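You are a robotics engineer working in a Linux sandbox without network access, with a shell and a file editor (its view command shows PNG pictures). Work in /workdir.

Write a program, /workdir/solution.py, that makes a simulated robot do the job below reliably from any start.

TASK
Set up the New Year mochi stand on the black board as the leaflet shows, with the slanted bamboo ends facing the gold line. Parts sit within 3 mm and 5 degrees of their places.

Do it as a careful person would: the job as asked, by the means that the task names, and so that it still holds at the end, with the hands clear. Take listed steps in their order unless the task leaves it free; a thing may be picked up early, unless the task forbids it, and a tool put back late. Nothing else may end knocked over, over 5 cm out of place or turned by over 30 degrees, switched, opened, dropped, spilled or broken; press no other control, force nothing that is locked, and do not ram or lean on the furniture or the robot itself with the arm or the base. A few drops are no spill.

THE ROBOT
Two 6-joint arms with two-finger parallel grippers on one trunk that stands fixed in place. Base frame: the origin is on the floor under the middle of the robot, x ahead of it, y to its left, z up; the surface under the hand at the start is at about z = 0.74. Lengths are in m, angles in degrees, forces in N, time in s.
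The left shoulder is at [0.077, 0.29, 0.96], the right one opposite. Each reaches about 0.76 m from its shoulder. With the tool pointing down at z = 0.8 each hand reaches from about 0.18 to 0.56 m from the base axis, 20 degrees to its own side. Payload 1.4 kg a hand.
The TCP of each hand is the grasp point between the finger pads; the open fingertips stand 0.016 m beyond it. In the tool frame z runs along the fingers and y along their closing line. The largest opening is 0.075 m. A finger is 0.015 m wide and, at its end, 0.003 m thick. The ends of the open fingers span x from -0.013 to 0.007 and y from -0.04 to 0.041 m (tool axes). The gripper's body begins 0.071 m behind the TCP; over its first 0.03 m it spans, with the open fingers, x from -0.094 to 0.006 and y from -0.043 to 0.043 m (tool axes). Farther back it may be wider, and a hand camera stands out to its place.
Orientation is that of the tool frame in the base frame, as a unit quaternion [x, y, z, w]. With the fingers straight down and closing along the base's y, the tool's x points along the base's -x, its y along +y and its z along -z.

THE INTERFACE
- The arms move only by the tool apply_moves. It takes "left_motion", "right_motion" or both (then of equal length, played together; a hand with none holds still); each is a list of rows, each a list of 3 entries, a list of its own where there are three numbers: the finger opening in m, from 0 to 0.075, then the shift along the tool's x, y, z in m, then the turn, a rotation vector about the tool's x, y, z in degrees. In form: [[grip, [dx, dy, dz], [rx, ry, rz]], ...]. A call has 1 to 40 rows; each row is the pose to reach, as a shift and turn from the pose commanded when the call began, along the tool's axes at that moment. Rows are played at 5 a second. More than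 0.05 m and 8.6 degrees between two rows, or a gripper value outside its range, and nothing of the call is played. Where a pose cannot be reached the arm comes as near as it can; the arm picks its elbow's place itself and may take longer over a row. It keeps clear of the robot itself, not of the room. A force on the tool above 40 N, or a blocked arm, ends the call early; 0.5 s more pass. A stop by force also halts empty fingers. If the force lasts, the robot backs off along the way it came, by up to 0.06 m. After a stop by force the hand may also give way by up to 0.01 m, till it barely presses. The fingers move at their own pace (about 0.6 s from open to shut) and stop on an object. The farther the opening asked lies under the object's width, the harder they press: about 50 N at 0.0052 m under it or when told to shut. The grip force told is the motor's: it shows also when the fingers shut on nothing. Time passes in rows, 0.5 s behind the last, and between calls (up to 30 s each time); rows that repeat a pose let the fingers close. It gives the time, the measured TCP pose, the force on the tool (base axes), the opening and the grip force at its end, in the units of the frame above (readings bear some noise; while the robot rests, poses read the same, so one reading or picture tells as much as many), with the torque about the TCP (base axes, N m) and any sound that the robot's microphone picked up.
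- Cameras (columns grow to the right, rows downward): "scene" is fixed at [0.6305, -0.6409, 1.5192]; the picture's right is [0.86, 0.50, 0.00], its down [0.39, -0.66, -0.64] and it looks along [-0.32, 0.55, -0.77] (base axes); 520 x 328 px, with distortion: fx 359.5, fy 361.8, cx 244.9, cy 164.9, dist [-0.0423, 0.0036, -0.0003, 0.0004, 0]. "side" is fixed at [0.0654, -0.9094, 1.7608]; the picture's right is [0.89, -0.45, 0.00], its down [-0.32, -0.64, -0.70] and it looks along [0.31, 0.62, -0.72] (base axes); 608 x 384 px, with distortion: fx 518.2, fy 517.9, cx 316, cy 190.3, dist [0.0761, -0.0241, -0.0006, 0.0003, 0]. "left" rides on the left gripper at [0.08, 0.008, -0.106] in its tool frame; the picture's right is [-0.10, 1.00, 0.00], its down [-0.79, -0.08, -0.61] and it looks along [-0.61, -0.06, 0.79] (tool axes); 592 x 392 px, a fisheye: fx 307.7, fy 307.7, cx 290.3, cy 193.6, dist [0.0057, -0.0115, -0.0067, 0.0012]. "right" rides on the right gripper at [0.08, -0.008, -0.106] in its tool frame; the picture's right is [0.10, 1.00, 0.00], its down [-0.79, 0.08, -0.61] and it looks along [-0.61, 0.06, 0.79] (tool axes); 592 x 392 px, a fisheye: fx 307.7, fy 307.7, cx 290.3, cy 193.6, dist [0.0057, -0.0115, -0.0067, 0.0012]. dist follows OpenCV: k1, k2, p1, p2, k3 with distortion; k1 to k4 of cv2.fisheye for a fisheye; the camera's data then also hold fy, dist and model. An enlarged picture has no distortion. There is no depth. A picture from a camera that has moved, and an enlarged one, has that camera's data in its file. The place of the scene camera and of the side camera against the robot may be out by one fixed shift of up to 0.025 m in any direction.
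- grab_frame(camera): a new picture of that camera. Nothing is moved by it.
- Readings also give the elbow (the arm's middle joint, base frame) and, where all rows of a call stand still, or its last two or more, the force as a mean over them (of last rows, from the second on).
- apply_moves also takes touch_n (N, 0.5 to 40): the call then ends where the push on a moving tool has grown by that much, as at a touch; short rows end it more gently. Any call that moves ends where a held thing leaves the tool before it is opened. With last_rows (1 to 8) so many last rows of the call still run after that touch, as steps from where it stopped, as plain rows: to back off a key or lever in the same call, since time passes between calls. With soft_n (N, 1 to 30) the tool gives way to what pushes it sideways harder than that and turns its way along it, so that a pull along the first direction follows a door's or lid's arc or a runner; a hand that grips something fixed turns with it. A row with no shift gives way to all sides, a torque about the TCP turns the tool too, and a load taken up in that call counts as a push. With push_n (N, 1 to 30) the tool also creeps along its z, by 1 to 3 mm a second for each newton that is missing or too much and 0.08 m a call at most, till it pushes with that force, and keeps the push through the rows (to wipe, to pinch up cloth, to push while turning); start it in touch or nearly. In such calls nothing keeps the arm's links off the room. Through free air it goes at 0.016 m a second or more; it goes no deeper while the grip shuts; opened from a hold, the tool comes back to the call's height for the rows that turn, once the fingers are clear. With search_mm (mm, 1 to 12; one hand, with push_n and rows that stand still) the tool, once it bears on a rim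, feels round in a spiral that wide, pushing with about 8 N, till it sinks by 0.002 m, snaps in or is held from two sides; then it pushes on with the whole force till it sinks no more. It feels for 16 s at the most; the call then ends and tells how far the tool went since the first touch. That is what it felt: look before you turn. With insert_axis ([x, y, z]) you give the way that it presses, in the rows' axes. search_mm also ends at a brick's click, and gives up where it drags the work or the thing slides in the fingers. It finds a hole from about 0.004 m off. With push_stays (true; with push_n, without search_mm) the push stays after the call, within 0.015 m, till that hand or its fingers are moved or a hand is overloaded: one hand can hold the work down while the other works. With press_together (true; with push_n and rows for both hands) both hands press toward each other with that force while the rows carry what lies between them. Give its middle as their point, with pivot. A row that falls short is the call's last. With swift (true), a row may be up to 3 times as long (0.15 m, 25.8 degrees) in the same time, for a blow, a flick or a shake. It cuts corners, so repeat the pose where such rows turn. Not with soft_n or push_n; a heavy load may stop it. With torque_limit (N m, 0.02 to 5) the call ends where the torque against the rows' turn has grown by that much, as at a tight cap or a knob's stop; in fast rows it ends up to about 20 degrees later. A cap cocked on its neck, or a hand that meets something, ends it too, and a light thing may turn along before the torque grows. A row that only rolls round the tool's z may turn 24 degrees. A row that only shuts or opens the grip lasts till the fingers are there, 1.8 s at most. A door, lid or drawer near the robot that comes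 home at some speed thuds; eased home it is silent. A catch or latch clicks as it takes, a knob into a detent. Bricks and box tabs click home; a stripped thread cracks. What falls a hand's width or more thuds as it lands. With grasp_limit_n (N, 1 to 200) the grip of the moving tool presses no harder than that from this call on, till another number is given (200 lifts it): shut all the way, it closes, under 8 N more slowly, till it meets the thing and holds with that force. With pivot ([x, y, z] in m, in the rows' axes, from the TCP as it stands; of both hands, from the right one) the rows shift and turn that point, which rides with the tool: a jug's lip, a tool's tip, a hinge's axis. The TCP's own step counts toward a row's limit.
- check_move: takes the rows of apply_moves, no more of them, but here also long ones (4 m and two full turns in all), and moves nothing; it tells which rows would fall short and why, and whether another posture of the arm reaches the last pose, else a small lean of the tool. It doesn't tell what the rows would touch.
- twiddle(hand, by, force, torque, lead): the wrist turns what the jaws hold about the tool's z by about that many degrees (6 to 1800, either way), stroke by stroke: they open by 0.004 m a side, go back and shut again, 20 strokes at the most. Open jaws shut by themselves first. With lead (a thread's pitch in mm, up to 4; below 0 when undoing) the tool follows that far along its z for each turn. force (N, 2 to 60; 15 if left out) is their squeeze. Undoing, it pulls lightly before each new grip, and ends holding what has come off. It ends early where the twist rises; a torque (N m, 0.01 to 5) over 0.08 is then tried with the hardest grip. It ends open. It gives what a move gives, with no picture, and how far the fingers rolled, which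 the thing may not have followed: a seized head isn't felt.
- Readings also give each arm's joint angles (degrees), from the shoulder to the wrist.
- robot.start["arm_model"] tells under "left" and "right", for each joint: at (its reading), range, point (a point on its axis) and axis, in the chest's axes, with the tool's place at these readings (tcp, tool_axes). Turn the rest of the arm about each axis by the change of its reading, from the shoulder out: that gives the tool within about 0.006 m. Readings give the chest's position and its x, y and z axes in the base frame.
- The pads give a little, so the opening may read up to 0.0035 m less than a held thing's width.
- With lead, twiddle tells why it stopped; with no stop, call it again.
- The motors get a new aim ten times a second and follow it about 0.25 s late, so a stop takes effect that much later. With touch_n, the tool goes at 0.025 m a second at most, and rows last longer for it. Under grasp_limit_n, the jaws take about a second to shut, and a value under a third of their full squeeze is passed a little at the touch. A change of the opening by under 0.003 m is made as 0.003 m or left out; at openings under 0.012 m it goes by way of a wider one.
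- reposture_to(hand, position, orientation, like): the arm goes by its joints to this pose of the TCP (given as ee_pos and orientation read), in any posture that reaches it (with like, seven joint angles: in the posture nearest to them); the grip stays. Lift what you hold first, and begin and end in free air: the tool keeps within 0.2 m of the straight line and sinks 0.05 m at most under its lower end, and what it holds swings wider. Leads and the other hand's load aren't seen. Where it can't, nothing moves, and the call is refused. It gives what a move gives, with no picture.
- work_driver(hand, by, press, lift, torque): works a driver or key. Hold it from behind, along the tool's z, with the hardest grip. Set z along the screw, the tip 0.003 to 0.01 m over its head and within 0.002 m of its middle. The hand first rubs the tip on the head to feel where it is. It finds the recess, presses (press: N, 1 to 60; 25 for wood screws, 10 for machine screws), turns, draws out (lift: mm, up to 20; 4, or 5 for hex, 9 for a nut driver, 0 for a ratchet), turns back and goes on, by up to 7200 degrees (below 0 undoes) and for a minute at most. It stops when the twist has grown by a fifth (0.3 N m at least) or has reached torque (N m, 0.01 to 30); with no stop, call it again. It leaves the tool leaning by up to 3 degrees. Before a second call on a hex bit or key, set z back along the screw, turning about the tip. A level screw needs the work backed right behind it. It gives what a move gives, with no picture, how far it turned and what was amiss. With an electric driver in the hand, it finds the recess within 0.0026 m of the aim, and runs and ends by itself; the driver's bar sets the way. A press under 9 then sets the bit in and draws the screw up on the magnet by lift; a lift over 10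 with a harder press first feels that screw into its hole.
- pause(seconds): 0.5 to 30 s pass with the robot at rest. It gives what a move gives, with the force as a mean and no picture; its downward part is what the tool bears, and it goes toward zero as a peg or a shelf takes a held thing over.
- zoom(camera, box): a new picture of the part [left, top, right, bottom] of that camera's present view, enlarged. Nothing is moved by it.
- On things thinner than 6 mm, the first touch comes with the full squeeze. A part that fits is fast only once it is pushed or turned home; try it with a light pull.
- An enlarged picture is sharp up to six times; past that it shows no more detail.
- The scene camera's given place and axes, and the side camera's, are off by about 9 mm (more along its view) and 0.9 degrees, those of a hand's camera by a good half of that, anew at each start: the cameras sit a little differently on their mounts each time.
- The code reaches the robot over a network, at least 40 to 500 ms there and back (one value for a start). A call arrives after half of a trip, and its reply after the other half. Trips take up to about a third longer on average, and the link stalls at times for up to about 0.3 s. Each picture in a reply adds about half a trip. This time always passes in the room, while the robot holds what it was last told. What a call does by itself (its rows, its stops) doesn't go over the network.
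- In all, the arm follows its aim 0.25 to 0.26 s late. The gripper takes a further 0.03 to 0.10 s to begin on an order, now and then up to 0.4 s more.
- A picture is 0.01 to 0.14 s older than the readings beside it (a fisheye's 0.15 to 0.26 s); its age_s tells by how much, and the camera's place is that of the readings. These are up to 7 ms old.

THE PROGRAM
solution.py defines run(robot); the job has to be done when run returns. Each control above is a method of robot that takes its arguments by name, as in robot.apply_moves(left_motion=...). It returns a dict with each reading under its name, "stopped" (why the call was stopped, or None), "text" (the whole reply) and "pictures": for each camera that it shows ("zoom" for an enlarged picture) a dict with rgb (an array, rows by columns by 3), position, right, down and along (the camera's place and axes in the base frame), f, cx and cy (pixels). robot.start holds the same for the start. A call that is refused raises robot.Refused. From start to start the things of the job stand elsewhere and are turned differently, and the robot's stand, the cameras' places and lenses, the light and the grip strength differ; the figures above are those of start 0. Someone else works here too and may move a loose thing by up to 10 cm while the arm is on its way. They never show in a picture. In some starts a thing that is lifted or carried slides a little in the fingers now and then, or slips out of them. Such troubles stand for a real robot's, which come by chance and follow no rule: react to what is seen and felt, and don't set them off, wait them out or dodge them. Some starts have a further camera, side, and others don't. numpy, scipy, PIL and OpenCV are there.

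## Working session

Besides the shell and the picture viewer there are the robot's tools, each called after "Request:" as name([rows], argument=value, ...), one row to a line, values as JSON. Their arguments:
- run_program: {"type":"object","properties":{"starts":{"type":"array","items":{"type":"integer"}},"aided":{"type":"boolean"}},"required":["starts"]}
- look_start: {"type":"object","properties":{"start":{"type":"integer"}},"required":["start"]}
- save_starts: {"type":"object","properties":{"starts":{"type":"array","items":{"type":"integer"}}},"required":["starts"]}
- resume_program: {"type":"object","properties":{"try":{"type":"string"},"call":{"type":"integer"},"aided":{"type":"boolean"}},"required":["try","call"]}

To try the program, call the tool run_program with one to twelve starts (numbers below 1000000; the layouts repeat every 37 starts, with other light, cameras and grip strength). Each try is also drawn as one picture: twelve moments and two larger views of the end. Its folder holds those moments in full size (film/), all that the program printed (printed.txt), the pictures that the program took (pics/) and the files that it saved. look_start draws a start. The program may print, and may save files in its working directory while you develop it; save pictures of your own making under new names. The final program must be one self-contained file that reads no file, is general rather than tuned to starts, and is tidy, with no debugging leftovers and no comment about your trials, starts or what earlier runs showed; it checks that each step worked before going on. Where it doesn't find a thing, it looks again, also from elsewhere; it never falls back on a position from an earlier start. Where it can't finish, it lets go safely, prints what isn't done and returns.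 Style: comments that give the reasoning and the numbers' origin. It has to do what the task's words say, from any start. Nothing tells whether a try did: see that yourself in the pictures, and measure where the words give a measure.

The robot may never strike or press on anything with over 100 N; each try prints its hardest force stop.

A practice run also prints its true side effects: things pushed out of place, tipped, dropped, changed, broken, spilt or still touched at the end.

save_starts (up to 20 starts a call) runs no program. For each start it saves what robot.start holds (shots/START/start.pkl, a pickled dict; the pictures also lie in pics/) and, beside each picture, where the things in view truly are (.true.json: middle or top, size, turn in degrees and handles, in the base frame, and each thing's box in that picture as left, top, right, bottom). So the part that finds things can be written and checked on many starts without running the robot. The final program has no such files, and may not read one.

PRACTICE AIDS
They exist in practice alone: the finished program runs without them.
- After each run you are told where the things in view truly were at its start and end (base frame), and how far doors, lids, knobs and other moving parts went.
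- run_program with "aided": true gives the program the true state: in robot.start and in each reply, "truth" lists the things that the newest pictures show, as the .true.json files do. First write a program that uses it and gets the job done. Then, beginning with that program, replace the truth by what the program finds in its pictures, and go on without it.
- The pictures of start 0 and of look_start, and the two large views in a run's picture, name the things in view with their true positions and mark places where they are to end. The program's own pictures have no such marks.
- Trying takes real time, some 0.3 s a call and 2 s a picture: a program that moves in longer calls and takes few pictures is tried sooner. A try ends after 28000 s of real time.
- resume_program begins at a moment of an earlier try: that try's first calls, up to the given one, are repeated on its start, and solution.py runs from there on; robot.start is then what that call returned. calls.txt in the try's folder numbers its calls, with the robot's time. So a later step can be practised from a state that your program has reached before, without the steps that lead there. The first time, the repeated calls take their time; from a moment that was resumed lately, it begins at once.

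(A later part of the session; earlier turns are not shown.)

```bash
cd /workdir; ls; wc src/*.py; cat src/90_job.py
```

```text
bak
build.py
dev.py
exp
mont.py
pics
plot.py
runs
shots
solution.py
src
start0
tmp
tune.py
   183    947   7020 src/10_geometry.py
    75    567   4017 src/20_kinematics.py
   210   1427  11378 src/30_arm.py
   262   1906  13756 src/40_vision.py
   275   2285  15452 src/50_shapes.py
    44    265   2354 src/60_calibration.py
   358   2654  20993 src/70_planning.py
   165   1236   9825 src/80_eyes.py
   505   3081  25785 src/90_job.py
  2077  14368 110580 total


# ---------------------------------------------------------------- the job

# Poses of the tool as (ahead, outward, height, heading inward, lean), well above all that stands on the table.
PARK = 0.22, 0.52, 0.99, -50, 0
TOURS = ([(0.30, 0.44, 0.99, -10, 5), (0.36, 0.38, 1.0, 0, 27), (0.36, 0.12, 1.0, 15, 27), (0.31, 0.16, 0.99, 10, 5)],
         [(0.26, 0.30, 0.98, 25, -5), (0.38, 0.24, 1.02, -30, 25), (0.38, 0.42, 1.02, 35, 25), (0.27, 0.05, 0.98, -15, 0)])
ACCEPTED = 0.67  # of the 3 mm and 5 degrees allowed; the rest is left for the error of measuring, up to 1 mm
LET_GO = 3 * MM  # over its place, for a part that needs no pushing in: the arm's corrections must not drag it
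SOFT_GRIP = 0.8  # the fingers close on a mochi to this share of its width at most; there it presses back with under 5 N


def lookout(arm, ahead, outward, height, heading, lean):
    R = turn(2, arm.kin.sign * heading * DEG) @ turn(1, -lean * DEG) @ FINGERS_DOWN
    return pose(R, (ahead, -arm.kin.sign * outward, height))


def tolerances(x, y, z, degrees):
    return np.array([x * MM, y * MM, z * MM] + [degrees * DEG] * 3)


class Job:
    def __init__(self, robot):
        self.arms = [Arm(robot, side) for side in ("left", "right")]
        self.scene = Scene(self.arms)
        self.eyes = Eyes(robot, self.scene)
        self.troubles = Trouble, robot.Refused
        self.setbacks = 0  # since a part was last taken up

    # Getting about

    def move(self, arm, motion, *arguments):
        """Runs a motion. A soft load that settles in the grip is taken for a lost one; if it is still there, the motion goes on."""
        for _ in range(3):
            stopped = motion(*arguments)
            self.scene.carry_loads()
            if stopped and "left the tool" in stopped:
                arm.await_fingers()
            for hand in self.arms:
                if hand.load and not hand.feels_load():
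                    raise Lost(hand.load, "has slipped out of the fingers")
                if hand.load and abs(hand.width - hand.closed_to) > 5 * MM:
                    self.find_load(hand)
                    raise Trouble(f"the {hand.load.name} has slid far in the fingers")
            if not stopped:
                return
            if "left the tool" not in stopped:
                break
        raise Trouble(f"the {arm.side} arm: {stopped}")

    def go(self, arm, *tools):
        """Goes to the first of these poses to which there is a clear way."""
        def travel():
            way = next(filter(None, (self.scene.way(arm, arm.joints_for(T)) for T in tools)), None)
            return arm.travel(*way) if way else "no clear way"

        if arm.astray:
            arm.reposture(arm.tool())
        arm.drift = np.eye(4)
        self.move(arm, travel)

    def go_to_look(self, arm, *tools):
        arm.grip = arm.grip if arm.load else OPEN
        self.go(arm, *tools)

    def go_to_best(self, arm, viewpoints):
        self.go_to_look(arm, *(T for _, T in sorted(viewpoints, key=lambda viewpoint: viewpoint[0])[:10]))

    def park(self, arm):
        if np.linalg.norm(offset(arm.tool(), lookout(arm, *PARK))[:3]) > 0.03:
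            self.go(arm, lookout(arm, *PARK))

    # Looking round

    def tour(self, poses):
        views = []
        for arm in self.arms:
            self.park(arm.other)
            for where in poses:
                self.go_to_look(arm, lookout(arm, *where))
                views.append(self.eyes.whole(arm))
        return views

    def survey(self):
        """Looks over the table for all that isn't known; if something stays hidden, from other places too."""
        scene, views = self.scene, []
        for poses in TOURS:
            views += self.tour(poses)
            if scene.board.pose is None and not self.eyes.calibrate(views):
                continue
            if scene.leaflet.pose is None:
                self.eyes.find_leaflet(views, poses is TOURS[-1])
            # The plainest colours first: what is known can't be taken for something else.
            for part in sorted(scene.parts, key=lambda part: part.patch.colour is IS_DARK):
                found = part.pose is None and self.eyes.find(part, views)
                if found:
                    self.note(part, found.pose)
            if all(thing.pose is not None for thing in (scene.leaflet, *scene.parts)):
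                return
        for thing in scene.board, scene.due():
            if thing.pose is None:
                self.setbacks += 2
                raise Trouble(f"the {thing.name} is nowhere to be seen")

    def note(self, part, T):
        if part is self.scene.fan and T[2, 0] > 0.9:  # its faces look alike, so the upper one is taken for its front
            T = T @ standing(0, 0, 0, np.pi)
        part.pose, part.lost, hand = T, False, self.scene.hand_with(part)
        if hand:
            hand.hold = inv(hand.tool()) @ T
        elif part is self.scene.fan and lean_of(T) < 15 * DEG and not self.scene.on_board(part):
            self.scene.holder.pose = standing(*T[:2, 3], TABLE_Z, yaw_of(T))

    def find_again(self, part):
        """Looks from above, with one hand and then the other, round the place where a lost part was last."""
        last = apply(part.pose, part.middle)
        part.pose = None
        for arm in sorted(self.arms, key=lambda arm: arm.kin.sign * last[1]):
            self.park(arm.other)
            places = self.scene.viewpoints(arm, np.array([[*last[:2], BOARD_Z]]), 0.36)
            places = [(cost + lean_of(-T), T) for cost, T in places if T[2, 3] > 0.95]
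            if places:
                self.go_to_best(arm, places)
                view = self.eyes.whole(arm)
                found = self.eyes.find(part, [view], last)
                if found and sureness(found) > GOOD:
                    part.pose, seen = found.pose, None
                    if part.name == "orange":  # only enlarged does its leaf tell which way up it is
                        seen = self.eyes.measure(part, [view], spread(2, 2, 7, 10), part.tumbled(found.pose))
                    return self.note(part, found.pose if seen is None else seen)

    def watch(self, arm, part):
        """Brings a free hand's camera before a part, and before the face of the fan, whose own hand sees it edge-on."""
        points = apply(part.pose, part.points[::len(part.points) // 24 + 1])
        facing = 3 * part.pose[:3, 0] * (part is self.scene.fan)
        self.go_to_best(arm, [(cost - abs(unit(points.mean(0) - (T @ arm.seat())[:3, 3]) @ facing), T)
                              for distance in (0.23, 0.3) for cost, T in self.scene.viewpoints(arm, points, distance, [part])])

    def look(self, arms, part, spread, guesses=None, needs_board=False):
        """Measures a part from where these hands are; over the board, against the board. None if it doesn't show."""
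        views = [self.eyes.whole(arm) for arm in arms]
        if self.scene.on_board(part):
            views = [view for view in views if self.eyes.see_board(view)] or ([] if needs_board else views)
        return self.eyes.measure(part, views, spread, guesses and guesses(part.pose)) if views else None

    def see_load(self, arm, watchers):
        """Measures how a hand holds its load, which may have slid down by some 16 mm and tipped between the pads.
        Tells whether it was seen."""
        part, tool, known = arm.load, arm.tool(), arm.hold
        if part.sink:
            # A posy's stalks are in the hand's shadow and the fan is flat between the pads, so these keep their heading.
            likely = spread(2, 3, 3, 0.7 if part.turns == 1 else 3)
        else:
            pads = pose(np.c_[np.cross(tool[:3, 1], UP), tool[:3, 1], UP], apply(tool, FINGERTIPS * 2 / 3))
            arm.hold = arm.first_hold
            likely = spread_about(tool @ arm.hold, pads, (1.2, 0.5, 2.5), (4, 3, 3 if part.turns == 1 else 1))
        if part.soft:
            narrowing = (arm.width + 2 * MM) / np.ptp(part.box[:, 0])  # the pads give by 2 mm
            part.shape = squashed(part.free_shape, inv(arm.hold)[:3, 1], narrowing)
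        seen = self.look(watchers, part, likely, lambda T: [shifted(T, -drop * MM * UP) for drop in (0, 8, 16)],
                         needs_board=arm in watchers)
        if seen is not None and not part.sink and watchers == [arm]:
            # A round outline tells its direction well but not its distance; that follows from its sliding only downward.
            middle, expected = apply(seen, part.middle), apply(arm.tool() @ arm.first_hold, part.middle)
            sight = middle - (arm.tool() @ arm.seat())[:3, 3]
            seen = shifted(seen, sight * ((expected - middle)[:2] @ sight[:2]) / (sight[:2] @ sight[:2]))
        self.note(part, arm.tool() @ known if seen is None else seen)
        return seen is not None

    def find_load(self, arm):
        """Measures a load that the fingers have caught by a thinner piece, as a posy by its stalks, turning it."""
        part = arm.load
        guesses = [shifted(part.pose, -drop * MM * UP) @ standing(0, 0, 0, yaw * DEG)
                   for drop in (30, 15, 45, 60) for yaw in (0, -25, 25)]
        seen = self.look([arm], part, spread(3, 5, 4, 15), lambda _: guesses)
        self.note(part, guesses[0] if seen is None else seen)
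        arm.closed_to, arm.first_hold = arm.width, arm.hold

    # Taking

    def close_in(self, part, move, trusting=False):
        """Brings an open hand round a part, with a look before and after. Tells whether the part was as expected."""
        arm, planned, is_fan = move.arm, part.pose, part is self.scene.fan
        arm.grip = opening_for(move.width)
        self.go(arm, stand_off(part, part.pose, part.pose @ move.grip))
        # From afar, the heading of a posy or of the orange is easily mistaken; edge-on, the fan's can't be bettered.
        yaws = range(0, 360, 30) if part.turns == 1 and not is_fan else [0]
        lean = 0.7 if lean_of(planned) < 4 * DEG else 5
        seen = self.look([arm], part, spread(3, 2, lean, 1.5 if is_fan else 10),
                         lambda T: [T @ standing(0, 0, 0, yaw * DEG) for yaw in yaws])
        if seen is not None:
            self.note(part, seen)
        elif self.scene.hand_with(part):  # seen a moment ago; edge-on, it may not stand out
            trusting = True
        else:
            raise Lost(part, "isn't where it was")
        if not near(part.pose, planned, 8, 8):
            return False
        self.move(arm, arm.approach, part.pose @ move.grip)
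        seen = self.look([arm], part, spread(1.5, 1.5, 0.7, 1))
        if seen is not None and near(seen, part.pose, 5, 8):
            self.note(part, seen)
        elif not trusting:
            self.back_off(arm, part)
            return False
        return True

    def back_off(self, arm, part):
        self.move(arm, arm.line, stand_off(part, part.pose, arm.tool()), 0.05)

    def close_softly(self, arm, width, squeeze):
        """A mochi gives by 2 mm for each newton, and the fingers go on in steps of 3 mm whenever they feel well under their
        limit. So they close in one call, which lasts till they rest, and then get the lowest limit, which keeps them there."""
        for attempt in range(3):
            arm.set_grip(width + 5 * MM, grasp_limit_n=squeeze)
            if attempt:  # they have stalled early, with their tips rubbing on what is below
                self.move(arm, arm.line, shifted(arm.tool(), 1.5 * MM * UP), 0.004)
            arm.set_grip(SOFT_GRIP * width, 10)
            if arm.width < width - 2.5 * MM:
                break
        arm.set_grip(arm.grip, 1, grasp_limit_n=1)

    def grasp(self, part, move):
        arm = move.arm
        arm.settle(part.pose @ move.grip, FINGERTIPS, tolerances(2.5, 2.5, 1.7, 4), 2)
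        if part.soft:
            self.close_softly(arm, move.width, part.squeeze)
        else:
            arm.set_grip(0, 10 if part.squeeze < 8 else 3, grasp_limit_n=part.squeeze)  # under 8 N they close slowly
        if not (arm.feels_load() and 0.7 * move.width - 2 * MM < arm.width < move.width + 4 * MM):
            width = arm.width
            arm.set_grip(opening_for(move.width))
            self.back_off(arm, part)
            raise Trouble(f"the fingers closed to {width / MM:.0f} mm on the {part.name}")
        # The fingers centre the part between them, and lay the fan flat.
        hold = inv(arm.tool()) @ part.pose
        if part is self.scene.fan:
            hold = pose(rotm(np.cross((hold @ move.grip)[:3, 1], (0, 1, 0)))) @ hold
        arm.hold = arm.first_hold = shifted(hold, (0, -(hold @ move.grip)[1, 3], 0))
        arm.load, arm.span, arm.closed_to = part, move.width, arm.width
        part.done, self.setbacks = False, 0

    def take(self, part, direct):
        """Lifts a part; returns the move planned for it."""
        for attempt in range(5):
            move = self.scene.plan(part, direct)
            arm = move.arm
            self.park(arm.other)
            try:
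                if self.close_in(part, move, trusting=attempt >= 2):  # from the grip, the hand may hide too much of it
                    self.grasp(part, move)
                    self.move(arm, arm.line, shifted(arm.tool(), (0.045 if part is self.scene.fan else 0.03) * UP), 0.04)
                    return move
            except self.troubles:
                part.doubt(arm, move.grip)
                raise
        raise Lost(part, "is seen somewhere else each time")

    # Putting

    def deliver(self, part, move, direct):
        """Carries a held part to the move's goal and leaves it there. One that has slid may need a new plan."""
        for _ in range(5):
            arm = move.arm
            self.park(arm.other)
            self.go(arm, *self.stagings(move))
            watchers = [arm]
            if part is self.scene.fan or not self.see_load(arm, watchers):
                self.watch(arm.other, part)
                watchers = [arm.other] if move.taker else [arm, arm.other]
                if not self.see_load(arm, watchers) and (move.sink or move.taker):
                    if part is self.scene.parts[0]:  # while the board is bare, it may have been moved
                        self.scene.board.pose = None
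                    raise Trouble(f"the {part.name} or its place doesn't show as it should")
            if not near(inv(arm.hold), move.grip, 7, 6):
                move = self.scene.plan(part, direct)
            elif move.taker:
                self.hand_over(part, move)
                move = self.scene.plan(part)
            else:
                self.put(part, move, watchers)
                return self.check(part, watchers)
        raise Trouble(f"the {part.name} doesn't get to its place")

    def stagings(self, move):
        """Poses of the tool for the end of a carry, the best first. The fan's slot is only 12 mm from the dish,
        too near for a fast arm, so the fan stops farther back or, if that is too far for the arm, higher up."""
        arm, hover = move.arm, 0 if move.taker else move.sink + HOVER
        shifts = [(0.012, 0, hover), (0, 0, hover + 0.07)] if arm.load is self.scene.fan and move.sink else []
        tools = [shifted(move.goal, shift) @ inv(arm.hold) for shift in shifts + [(0, 0, hover)]]
        tools = [T for T in tools if arm.room(arm.joints_for(T)) > 0]
        return sorted(tools, key=lambda T: -min(arm.room(arm.joints_for(T)), 14 * DEG))

    def hand_over(self, part, move):
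        if not any(self.close_in(part, move.taker, trusting) for trusting in (False, True)):
            raise Trouble(f"the other hand doesn't get to the {part.name}")
        self.grasp(part, move.taker)
        self.release(move.arm)

    def put(self, part, move, watchers):
        """Lowers a held part onto or into the move's goal, and lets go once it is there."""
        arm, sink, board = move.arm, move.sink, self.scene.board
        place = inv(board.pose) @ move.goal
        across = 0.7 if sink or self.scene.on_board(part) else 5
        tolerance = tolerances(across, across, 3 if sink else 1.7, 2)

        def goal(height):
            return shifted(board.pose @ place, height * UP)

        def tool(height):
            return goal(height) @ inv(arm.hold)

        def miss(height):
            return offset(arm.tool() @ arm.hold, goal(height))

        for leeway in 2, 2, 3, 5:
            for _ in range(2):
                if not near(arm.tool(), tool(sink + HOVER), 5, 4):
                    self.move(arm, arm.line, tool(sink + HOVER), 0.03)
                    self.see_load(arm, watchers)
            if sink:
                self.move(arm, arm.approach, tool(sink + 6 * MM))
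                if miss(sink)[2] > MM:
                    arm.settle(tool(max(miss(0)[2], sink + 3 * MM)), arm.hold[:3, 3], tolerance, 4)
                # A deep place is entered in two stages, so that a foot that has missed it is never pressed down hard.
                for aim, enough in [(sink - 9 * MM, sink - 5.5 * MM)] * (sink > 12 * MM) + [(-4 * MM, 1.6 * MM)]:
                    self.move(arm, arm.line, tool(aim), 0.01)
                    if miss(0)[2] > enough:
                        self.move(arm, arm.stir, tool(aim - 2 * MM))
                    if miss(0)[2] > enough:
                        break
                self.see_load(arm, watchers)
                # The ledges in the mouths hold a part 4 mm up or more.
                arrived = miss(0)[2] < 2.6 * MM and np.linalg.norm(miss(0)[:2]) < 6 * MM
            else:
                self.move(arm, arm.approach, tool(LET_GO + MM))
                if miss(LET_GO)[2] > 8 * MM and not self.scene.on_board(part):  # it hangs lower than thought, and has landed
                    return self.release(arm, shifted(part.pose, -miss(0)[2] * UP))
                arm.settle(tool(LET_GO), arm.hold[:3, 3], tolerance, 4)
                arrived = np.all(np.abs(miss(LET_GO)) < leeway * tolerance)
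            if arrived:
                return self.release(arm, goal(0))
        self.move(arm, arm.line, tool(sink + HOVER), 0.03)
        raise Trouble(f"the {part.name} won't go into its place")

    def release(self, arm, T=None):
        part, arm.load = arm.load, None
        part.pose, part.shape = part.pose if T is None else T, part.free_shape
        if part.sink:
            arm.relax()
        arm.set_grip(opening_for(arm.span), grasp_limit_n=50)
        self.back_off(arm, part)

    def steady_fan(self):
        """The slot lets the fan lean forward or back by 3 degrees, which takes its middle 4 mm off; within a degree of
        upright it stands on its foot. A finger pushes it there in short steps, with a look before each."""
        fan, move = self.scene.fan, self.scene.steadying()
        arm, side = move.arm, np.sign(fan.pose[2, 0])
        self.park(arm.other)
        reached = self.close_in(fan, move, trusting=True)
        self.watch(arm.other, fan)
        if reached:
            arm.set_grip(move.width + 7 * MM)
            for _ in range(6):
                lean = side * fan.pose[2, 0]
                if lean < 0.5 * DEG:
                    break
                step = side * min(lean, 1.3 * DEG) * move.grip[2, 3] * fan.pose[:3, 0]
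                self.move(arm, arm.line, shifted(arm.tool(), step), 0.005)
                seen = self.look(self.arms, fan, spread(1, 1, 1.5, 1), needs_board=True)
                if seen is None:
                    break
                self.note(fan, seen)
            arm.set_grip(opening_for(move.width))
            aside = offset(fan.pose @ move.grip, arm.tool())[:3] @ fan.pose[:3, 0]
            self.move(arm, arm.line, shifted(arm.tool(), aside * fan.pose[:3, 0]), 0.01)  # so that no finger rubs on the leaf
            self.back_off(arm, fan)
        self.check(fan, self.arms)

    # Checking

    def check(self, part, watchers):
        """Measures a part that has been let go. After five tries the margin is given up, after eight the trying."""
        seen = self.look(watchers, part, spread(2, 1.5, 1.5, 3), needs_board=True)
        if seen is None:
            self.watch(watchers[0], part)
            seen = self.look(watchers[:1], part, spread(3, 1.5, 3, 5), needs_board=True)
        if seen is None:
            raise Lost(part, "isn't where it was let go")
        self.note(part, seen)
        if self.scene.on_board(part) and part is self.scene.due():
            part.tries, part.miss = part.tries + 1, self.scene.misplacement(part, seen)
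            part.done = part.miss < (ACCEPTED if part.tries < 6 else 1 if part.tries < 9 else 3)

    def inspect(self):
        """A last look at the stand from both sides, and a closer one at what seems amiss. Tells whether all is in place."""
        scene = self.scene
        points = np.array([apply(part.pose, part.middle) for part in scene.parts])
        for arm in self.arms:
            self.park(arm)
        for arm in self.arms:
            self.go_to_best(arm, [(cost - 2 * lean_of(-T), T) for cost, T in scene.viewpoints(arm, points, 0.28, scene.parts)
                                  if arm.kin.sign * (scene.board.pose - T @ arm.seat())[1, 3] > 0.12])
        views = [self.eyes.whole(arm) for arm in self.arms]
        for view in views:
            self.eyes.see_board(view)
        doubtful = [part for part in scene.parts if not self.stays(part, self.eyes.measure(part, views, spread(2, 1.5, 1.5, 3)))]
        for part in doubtful:
            arm = self.arms[int(part.pose[1, 3] < 0)]
            self.park(arm.other)
            self.watch(arm, part)
            seen = self.look([arm], part, spread(3, 1.5, 1.5, 5))
            if not self.stays(part, seen):
                part.done = False
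                if seen is None:
                    raise Lost(part, "is no longer in its place")
                self.note(part, seen)
        return scene.due() is None

    def stays(self, part, seen):
        """Whether a placed part is still in its place. Little shows of one that carries others; they speak for it."""
        covered = self.scene.topmost(part) is not part
        if seen is None:
            return covered
        return self.scene.misplacement(part, seen) < (3 if part.miss >= 1 else 1.5 if covered else 1)

    # The whole job

    def advance(self):
        """One step toward the finished stand. Tells whether it is finished."""
        scene, due = self.scene, self.scene.due()
        held = next((arm.load for arm in self.arms if arm.load), None)
        lost = next((part for part in scene.parts if part.lost and part.pose is not None), None)
        if scene.board.pose is None:
            self.survey()
        elif held:
            direct = held is due and self.setbacks < 2
            self.deliver(held, scene.plan(held, direct), direct)
        elif lost:
            self.find_again(lost)
        elif due is None:
            return self.inspect()
        elif due.pose is None:
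            self.survey()
        elif due is scene.fan and scene.tipped_in_slot() and due.tries % 4:
            self.steady_fan()
        else:
            part = scene.topmost(due)
            try:
                move = self.take(part, part is due)
            except NoGrip:
                part = scene.hindrance(part)
                move = self.take(part, False)
            self.deliver(part, move, part is due)
        return False

    def recover(self, trouble):
        """Takes note of what a trouble tells, and draws the hands away from the table."""
        self.setbacks += 1
        if isinstance(trouble, Lost) and not self.scene.hand_with(trouble.part):
            trouble.part.lost, trouble.part.done = True, False
        for arm in self.arms:
            if arm.load and not arm.feels_load():
                arm.load.lost, arm.load.shape, arm.load = True, arm.load.free_shape, None
            T = shifted(arm.tool(), 0.03 * (UP if arm.load else unit(UP - arm.tool()[:3, 2])))
            if arm.tool()[2, 3] < 0.9 and arm.room(arm.joints_for(T)) > 0:
                arm.line(T, 0.04)

    def set_down(self, arm):
        """Leaves a part that can't be placed where it is safe or, if it can't get there, on whatever is under it."""
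        part = arm.load
        with contextlib.suppress(*self.troubles):
            move = self.scene.way_out(part)
            self.go(arm, *self.stagings(move))
            self.put(part, move, [arm])
        if arm.load:
            heights = np.arange(0, 0.3, 2 * MM)
            gaps = distances(apply(part.pose, part.points) - heights[:, None, None] * UP, 0, self.scene.bodies([part]))
            arm.line(shifted(arm.tool(), -heights[np.argmax(gaps.min(1) < 0)] * UP), 0.02)
            self.release(arm)

    def work(self):
        """Does the job, or as much of it as it can, and clears the hands. Returns what isn't done."""
        finished, reason = False, "too many tries"
        for _ in range(60):
            try:
                finished = self.advance()
            except self.troubles as trouble:
                reason = str(trouble)
                with contextlib.suppress(*self.troubles):
                    self.recover(trouble)
            if finished or self.setbacks > 5:
                break
        for arm in sorted(self.arms, key=lambda arm: arm.load is not None):
            with contextlib.suppress(*self.troubles):
                if arm.load:
                    self.set_down(arm)
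                self.park(arm)
        left = [part.name for part in self.scene.parts if not part.done or part.miss >= 1]
        return [f"not in its place: {', '.join(left)}"] * bool(left) + [f"not finished: {reason}"] * (not finished)


def run(robot):
    print("; ".join(Job(robot).work()) or "The mochi stand is set up.")
```

```bash
cd /workdir; cat src/30_arm.py
```

```text
# The arm's errors, with what is known of them beforehand (mean, spread). They were identified by
# watching the board from many postures. The offsets and the camera's seat change at every start.
OFFSET, GIVE, BACKLASH, SEAT, STAND = (slice(n, n + 6) for n in range(0, 30, 6))
ERROR_MEAN = np.r_[np.zeros(6),
                   np.array([0, -0.04, -0.015, -0.19, -0.3, -0.12]) * DEG,   # per N m on the joint
                   np.array([-0.19, -0.05, 0, 0, -0.07, -0.06]) * DEG,
                   np.zeros(6),
                   np.array([0, 0, 0, 0, -1.0 * DEG, 0])]
ERROR_SPREAD = np.r_[np.array([0.5, 0.6, 0.6, 2.5, 2.5, 2.5]) * DEG,
                     np.array([0.02, 0.02, 0.02, 0.1, 0.1, 0.1]) * DEG,
                     np.full(6, 0.07 * DEG),
                     [5 * MM] * 3, [0.5 * DEG] * 3,
                     [2 * MM] * 3, [0.3 * DEG] * 3]
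STIFFNESS = np.array([80.0, 80, 80, 10, 10, 10])  # N m per radian of lag, from the force readings
OPEN = 0.075


def camera_seat(sign):
    """The hand camera in the tool frame, as the task gives it; columns: right, down, along."""
    axes = np.array([[0.0978 * sign, -0.7867, -0.6096], [0.9952, 0.0775 * sign, 0.0596 * sign], [0, -0.6125, 0.7905]])
    return pose(Rotation.from_matrix(axes).as_matrix(), (0.08, -0.008 * sign, -0.106))


class Arm:
    """Moves one arm in true joint angles, making up for its friction and for the errors of its readings."""

    def __init__(self, robot, side):
        self.robot, self.side, self.other = robot, side, None
        self.kin = Kinematics(robot.start, side)
        self.errors = ERROR_MEAN.copy()
        self.drift = np.eye(4)  # what the calibration leaves over in the present posture, as a look at the board tells
        self.grip = OPEN
        self.load, self.span, self.closed_to = None, None, None  # a held part, its width in the grip, and the reading of that
        self.hold, self.first_hold = None, None  # its pose in the tool frame, now and as it was taken
        self.read(robot.start)
        self.aim, self.way, self.astray = self.q.copy(), np.zeros(6), True

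    def read(self, reply):
        side = self.side
        self.reported = pose(Rotation.from_quat(reply[side + "_orientation"]).as_matrix(), reply[side + "_ee_pos"])
        self.width, self.squeeze = reply[side + "_gripper_width"], reply[side + "_grasp_force"]
        # Joint readings are rounded to 0.1 degrees; the tool's place, read to 0.1 mm, refines them.
        q = np.array(reply[side + "_joint angles"])[JOINTS] * DEG
        weight = 1 / np.array([1e-4] * 3 + [6e-4] * 3)
        J = np.vstack([self.kin.jacobian(q, self.reported[:3, 3]) * weight[:, None], np.eye(6) / 5e-4])
        miss = np.r_[offset(self.reported, self.kin.forward(q)) * weight, np.zeros(6)]
        self.q = q + np.linalg.lstsq(J, miss, rcond=None)[0]

    # The error model. Errors may be a stack, for the calibration's derivatives.

    def slack(self, q, lag, errors):
        """True minus read joint angles: the gears give, and take up their play, with the torque they carry."""
        torque = STIFFNESS * lag - self.kin.weight_torque(q)
        return (errors[..., OFFSET] + errors[..., GIVE] * torque
                + errors[..., BACKLASH] * np.tanh(torque / (0.002 * STIFFNESS)))

    def stand(self, errors):
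        return nudged(pose(p=self.kin.base), errors[..., STAND]) @ pose(p=-self.kin.base)

    def seat(self, errors=None):
        return nudged(camera_seat(self.kin.sign), (self.errors if errors is None else errors)[..., SEAT])

    def joints(self):
        return self.q + self.slack(self.q, self.aim - self.q, self.errors)

    def tool(self, joints=None):
        return self.drift @ self.stand(self.errors) @ self.kin.forward(self.joints() if joints is None else joints)

    def joints_for(self, T):
        return self.kin.inverse(inv(self.drift @ self.stand(self.errors)) @ T)

    def room(self, joints):
        return self.kin.room(joints - self.errors[OFFSET])

    def lag(self, q, way):
        """How far a joint that turns this way comes to rest behind its aim; measured, about 0.25 degrees scatter."""
        load = np.abs(self.kin.weight_torque(q))
        band = np.array([0.48, 0.4, 0.9, 0.55, 0.52, 0.8]) + np.array([0, 0.12, 0, 0.5, 2.6, 0]) * load
        return (np.array([0, -0.32, -0.1, -0.2, 0, 0]) + way * band) * DEG

    def aim_for(self, joints, way):
        lag = self.lag(joints, way)
        return joints - self.slack(joints, lag, self.errors) + lag

    # Motion

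    def reposture(self, T):
        """A move to an absolute pose, after which the aim is known again."""
        self.aim = self.aim_for(self.joints_for(T), 0)
        T = self.kin.forward(self.aim)
        self.read(self.robot.reposture_to(hand=self.side, position=T[:3, 3].tolist(),
                                          orientation=Rotation.from_matrix(T[:3, :3]).as_quat().tolist(),
                                          like=np.insert(self.aim / DEG, 2, 0).tolist()))
        self.way, self.astray = np.zeros(6), False

    def play(self, aims, **options):
        """Sends joint aims as rows, split to keep within a row's limits. Returns why it was stopped, if it was."""
        rows = [self.aim]
        for aim in aims:
            step = offset(self.kin.forward(aim), self.kin.forward(rows[-1]))
            parts = int(max(np.linalg.norm(step[:3]) / 0.046, np.linalg.norm(step[3:]) / (8 * DEG))) + 1
            rows += list(np.linspace(rows[-1], aim, parts + 1)[1:])
        for first in range(1, len(rows), 40):
            steps = inv(self.kin.forward(self.aim)) @ self.kin.forward(np.array(rows[first:first + 40]))
            motion = [[float(self.grip), T[:3, 3].tolist(), (rotv(T[:3, :3]) / DEG).tolist()] for T in steps]
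            reply = self.robot.apply_moves(**{self.side + "_motion": motion}, **options)
            self.aim = rows[first:first + 40][-1]
            stopped = reply["stopped"] or ("short by" in reply["text"] and "a row fell short")
            for arm in self, self.other:
                arm.read(reply)
                if stopped:  # that resets the commands of both arms
                    arm.aim, arm.way, arm.astray = arm.q.copy(), np.zeros(6), "now the measured one" not in stopped
            if stopped:
                return stopped
        return None

    def follow(self, path, rest=0):
        """Runs through true joint angles, each aim led by the lag; a joint with nothing to do is left alone."""
        if self.room(np.asarray(path)).min() < -3 * DEG:
            raise Trouble("the way leads out of the arm's reach")
        at, aim, aims = self.joints(), self.aim, []
        start, way = at, self.way
        surplus = aim - self.aim_for(at, way)  # the friction here beyond the model; it fades within a few degrees
        for goal in path:
            turns = np.abs(goal - at) > 0.04 * DEG
            surplus = np.where(turns & (np.sign(goal - at) != way), 0, surplus)
            way, at = np.where(turns, np.sign(goal - at), way), np.where(turns, goal, at)
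            aim = np.where(turns, self.aim_for(goal, way) + surplus * np.exp(-np.abs(at - start) / (3 * DEG)), aim)
            aims.append(np.clip(aim, self.kin.low + 0.1 * DEG, self.kin.high - 0.1 * DEG))
        self.way = way
        return self.play(aims + aims[-1:] * rest)

    def travel(self, corners, speed, rest=3):
        """Goes through joint angles, from the first, easing in and out."""
        gone = np.r_[0, np.cumsum(np.abs(np.diff(corners, axis=0) * (1, 1, 1, 0.7, 0.7, 0.7)).max(1))]
        along = gone[-1] * eased(int(gone[-1] / speed * 5) + 2)
        return self.follow(np.array([np.interp(along, gone, angles) for angles in np.transpose(corners)]).T, rest)

    def straight(self, A, B, speed):
        """Joint angles along the straight way from A to B, five a second. A stretched arm turns its joints
        far for a short way; a joint's turn counts as the arc of a 0.2 m lever."""
        step = offset(B, A)
        length = max(np.linalg.norm(step[:3]), 0.2 * np.abs(self.joints_for(B) - self.joints_for(A)).max())
        return self.joints_for(nudged(A, eased(int(length / speed * 5) + 2)[:, None] * step))

    def line(self, T, speed):
        return self.follow(self.straight(self.tool(), T, speed), rest=2)

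    def stir(self, T):
        """Two shrinking level circles round T: a part that has caught on its mouth's ledge finds the way in."""
        left = np.linspace(1, 0, 17)[:, None]
        circles = 2.5 * MM * np.sqrt(left) * turn(2, 4 * np.pi * left[:, 0])[:, 0]
        return self.follow(self.joints_for(shifted(T, circles)), rest=2)

    def nudge(self, goal, point, tolerance):
        """One small correction of the tool, judged at a point of it. Every joint that moves adds its scatter,
        twice as much if it has to reverse, so the set of joints that promises the least error is taken."""
        at, tool = self.joints(), self.tool()
        miss = offset(goal @ pose(p=point), tool @ pose(p=point)) / tolerance
        J = self.kin.jacobian(at, apply(self.kin.forward(at), point)) / tolerance[:, None]
        best, least = None, np.inf
        for chosen in itertools.product((0, 1), repeat=6):
            if any(chosen):
                step = np.linalg.lstsq(J * chosen, miss, rcond=None)[0]
                scatter = chosen * np.where(np.sign(step) == self.way, 0.12, 0.24) * DEG * (1, 1.5, 1.5, 1, 1, 1)
                cost = np.sum((miss - J @ step) ** 2) + np.sum((J * scatter) ** 2)
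                if cost < least:
                    best, least = step, cost
        return self.follow([at + best], rest=3)

    def settle(self, goal, point, tolerance, tries=6):
        """Corrects until the point is within the tolerances (three shifts, three turns) of its goal."""
        for _ in range(tries):
            if np.all(np.abs(offset(goal @ pose(p=point), self.tool() @ pose(p=point))) < tolerance):
                break
            self.nudge(goal, point, tolerance)

    def approach(self, T):
        """A straight move whose last 25 mm are slow: that lands within a millimetre, where a fast one overshoots by two."""
        start = self.tool()
        slow = nudged(T, offset(start, T) * min(1, 0.025 / np.linalg.norm(start[:3, 3] - T[:3, 3])))
        return self.follow(np.vstack([self.straight(start, slow, 0.06), self.straight(slow, T, 0.012)]), rest=2)

    def feels_load(self):
        """Empty fingers shut all the way, where the thinnest part reads 2 mm, or rest at their opening with under 0.7 N."""
        return self.width > 1.2 * MM and (self.squeeze > 1 or 0 < self.grip < self.width - 2 * MM)

    def relax(self):
        """Stops pressing, so that the hand doesn't start forward and drag its load as the fingers open."""
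        self.way = np.zeros(6)
        return self.play([self.aim_for(self.joints(), self.way)] * 3)

    def set_grip(self, opening, rows=2, **options):
        self.grip = opening
        return self.play([self.aim] * rows, **options)

    def await_fingers(self):
        """Under a low limit the fingers close slowly."""
        for _ in range(5):
            before = self.width
            self.play([self.aim] * 2)
            if abs(self.width - before) < 0.5 * MM:
                break


def eased(rows):
    share = np.linspace(0, 1, rows + 1)[1:]
    return (share + share ** 2 * (3 - 2 * share)) / 2
```

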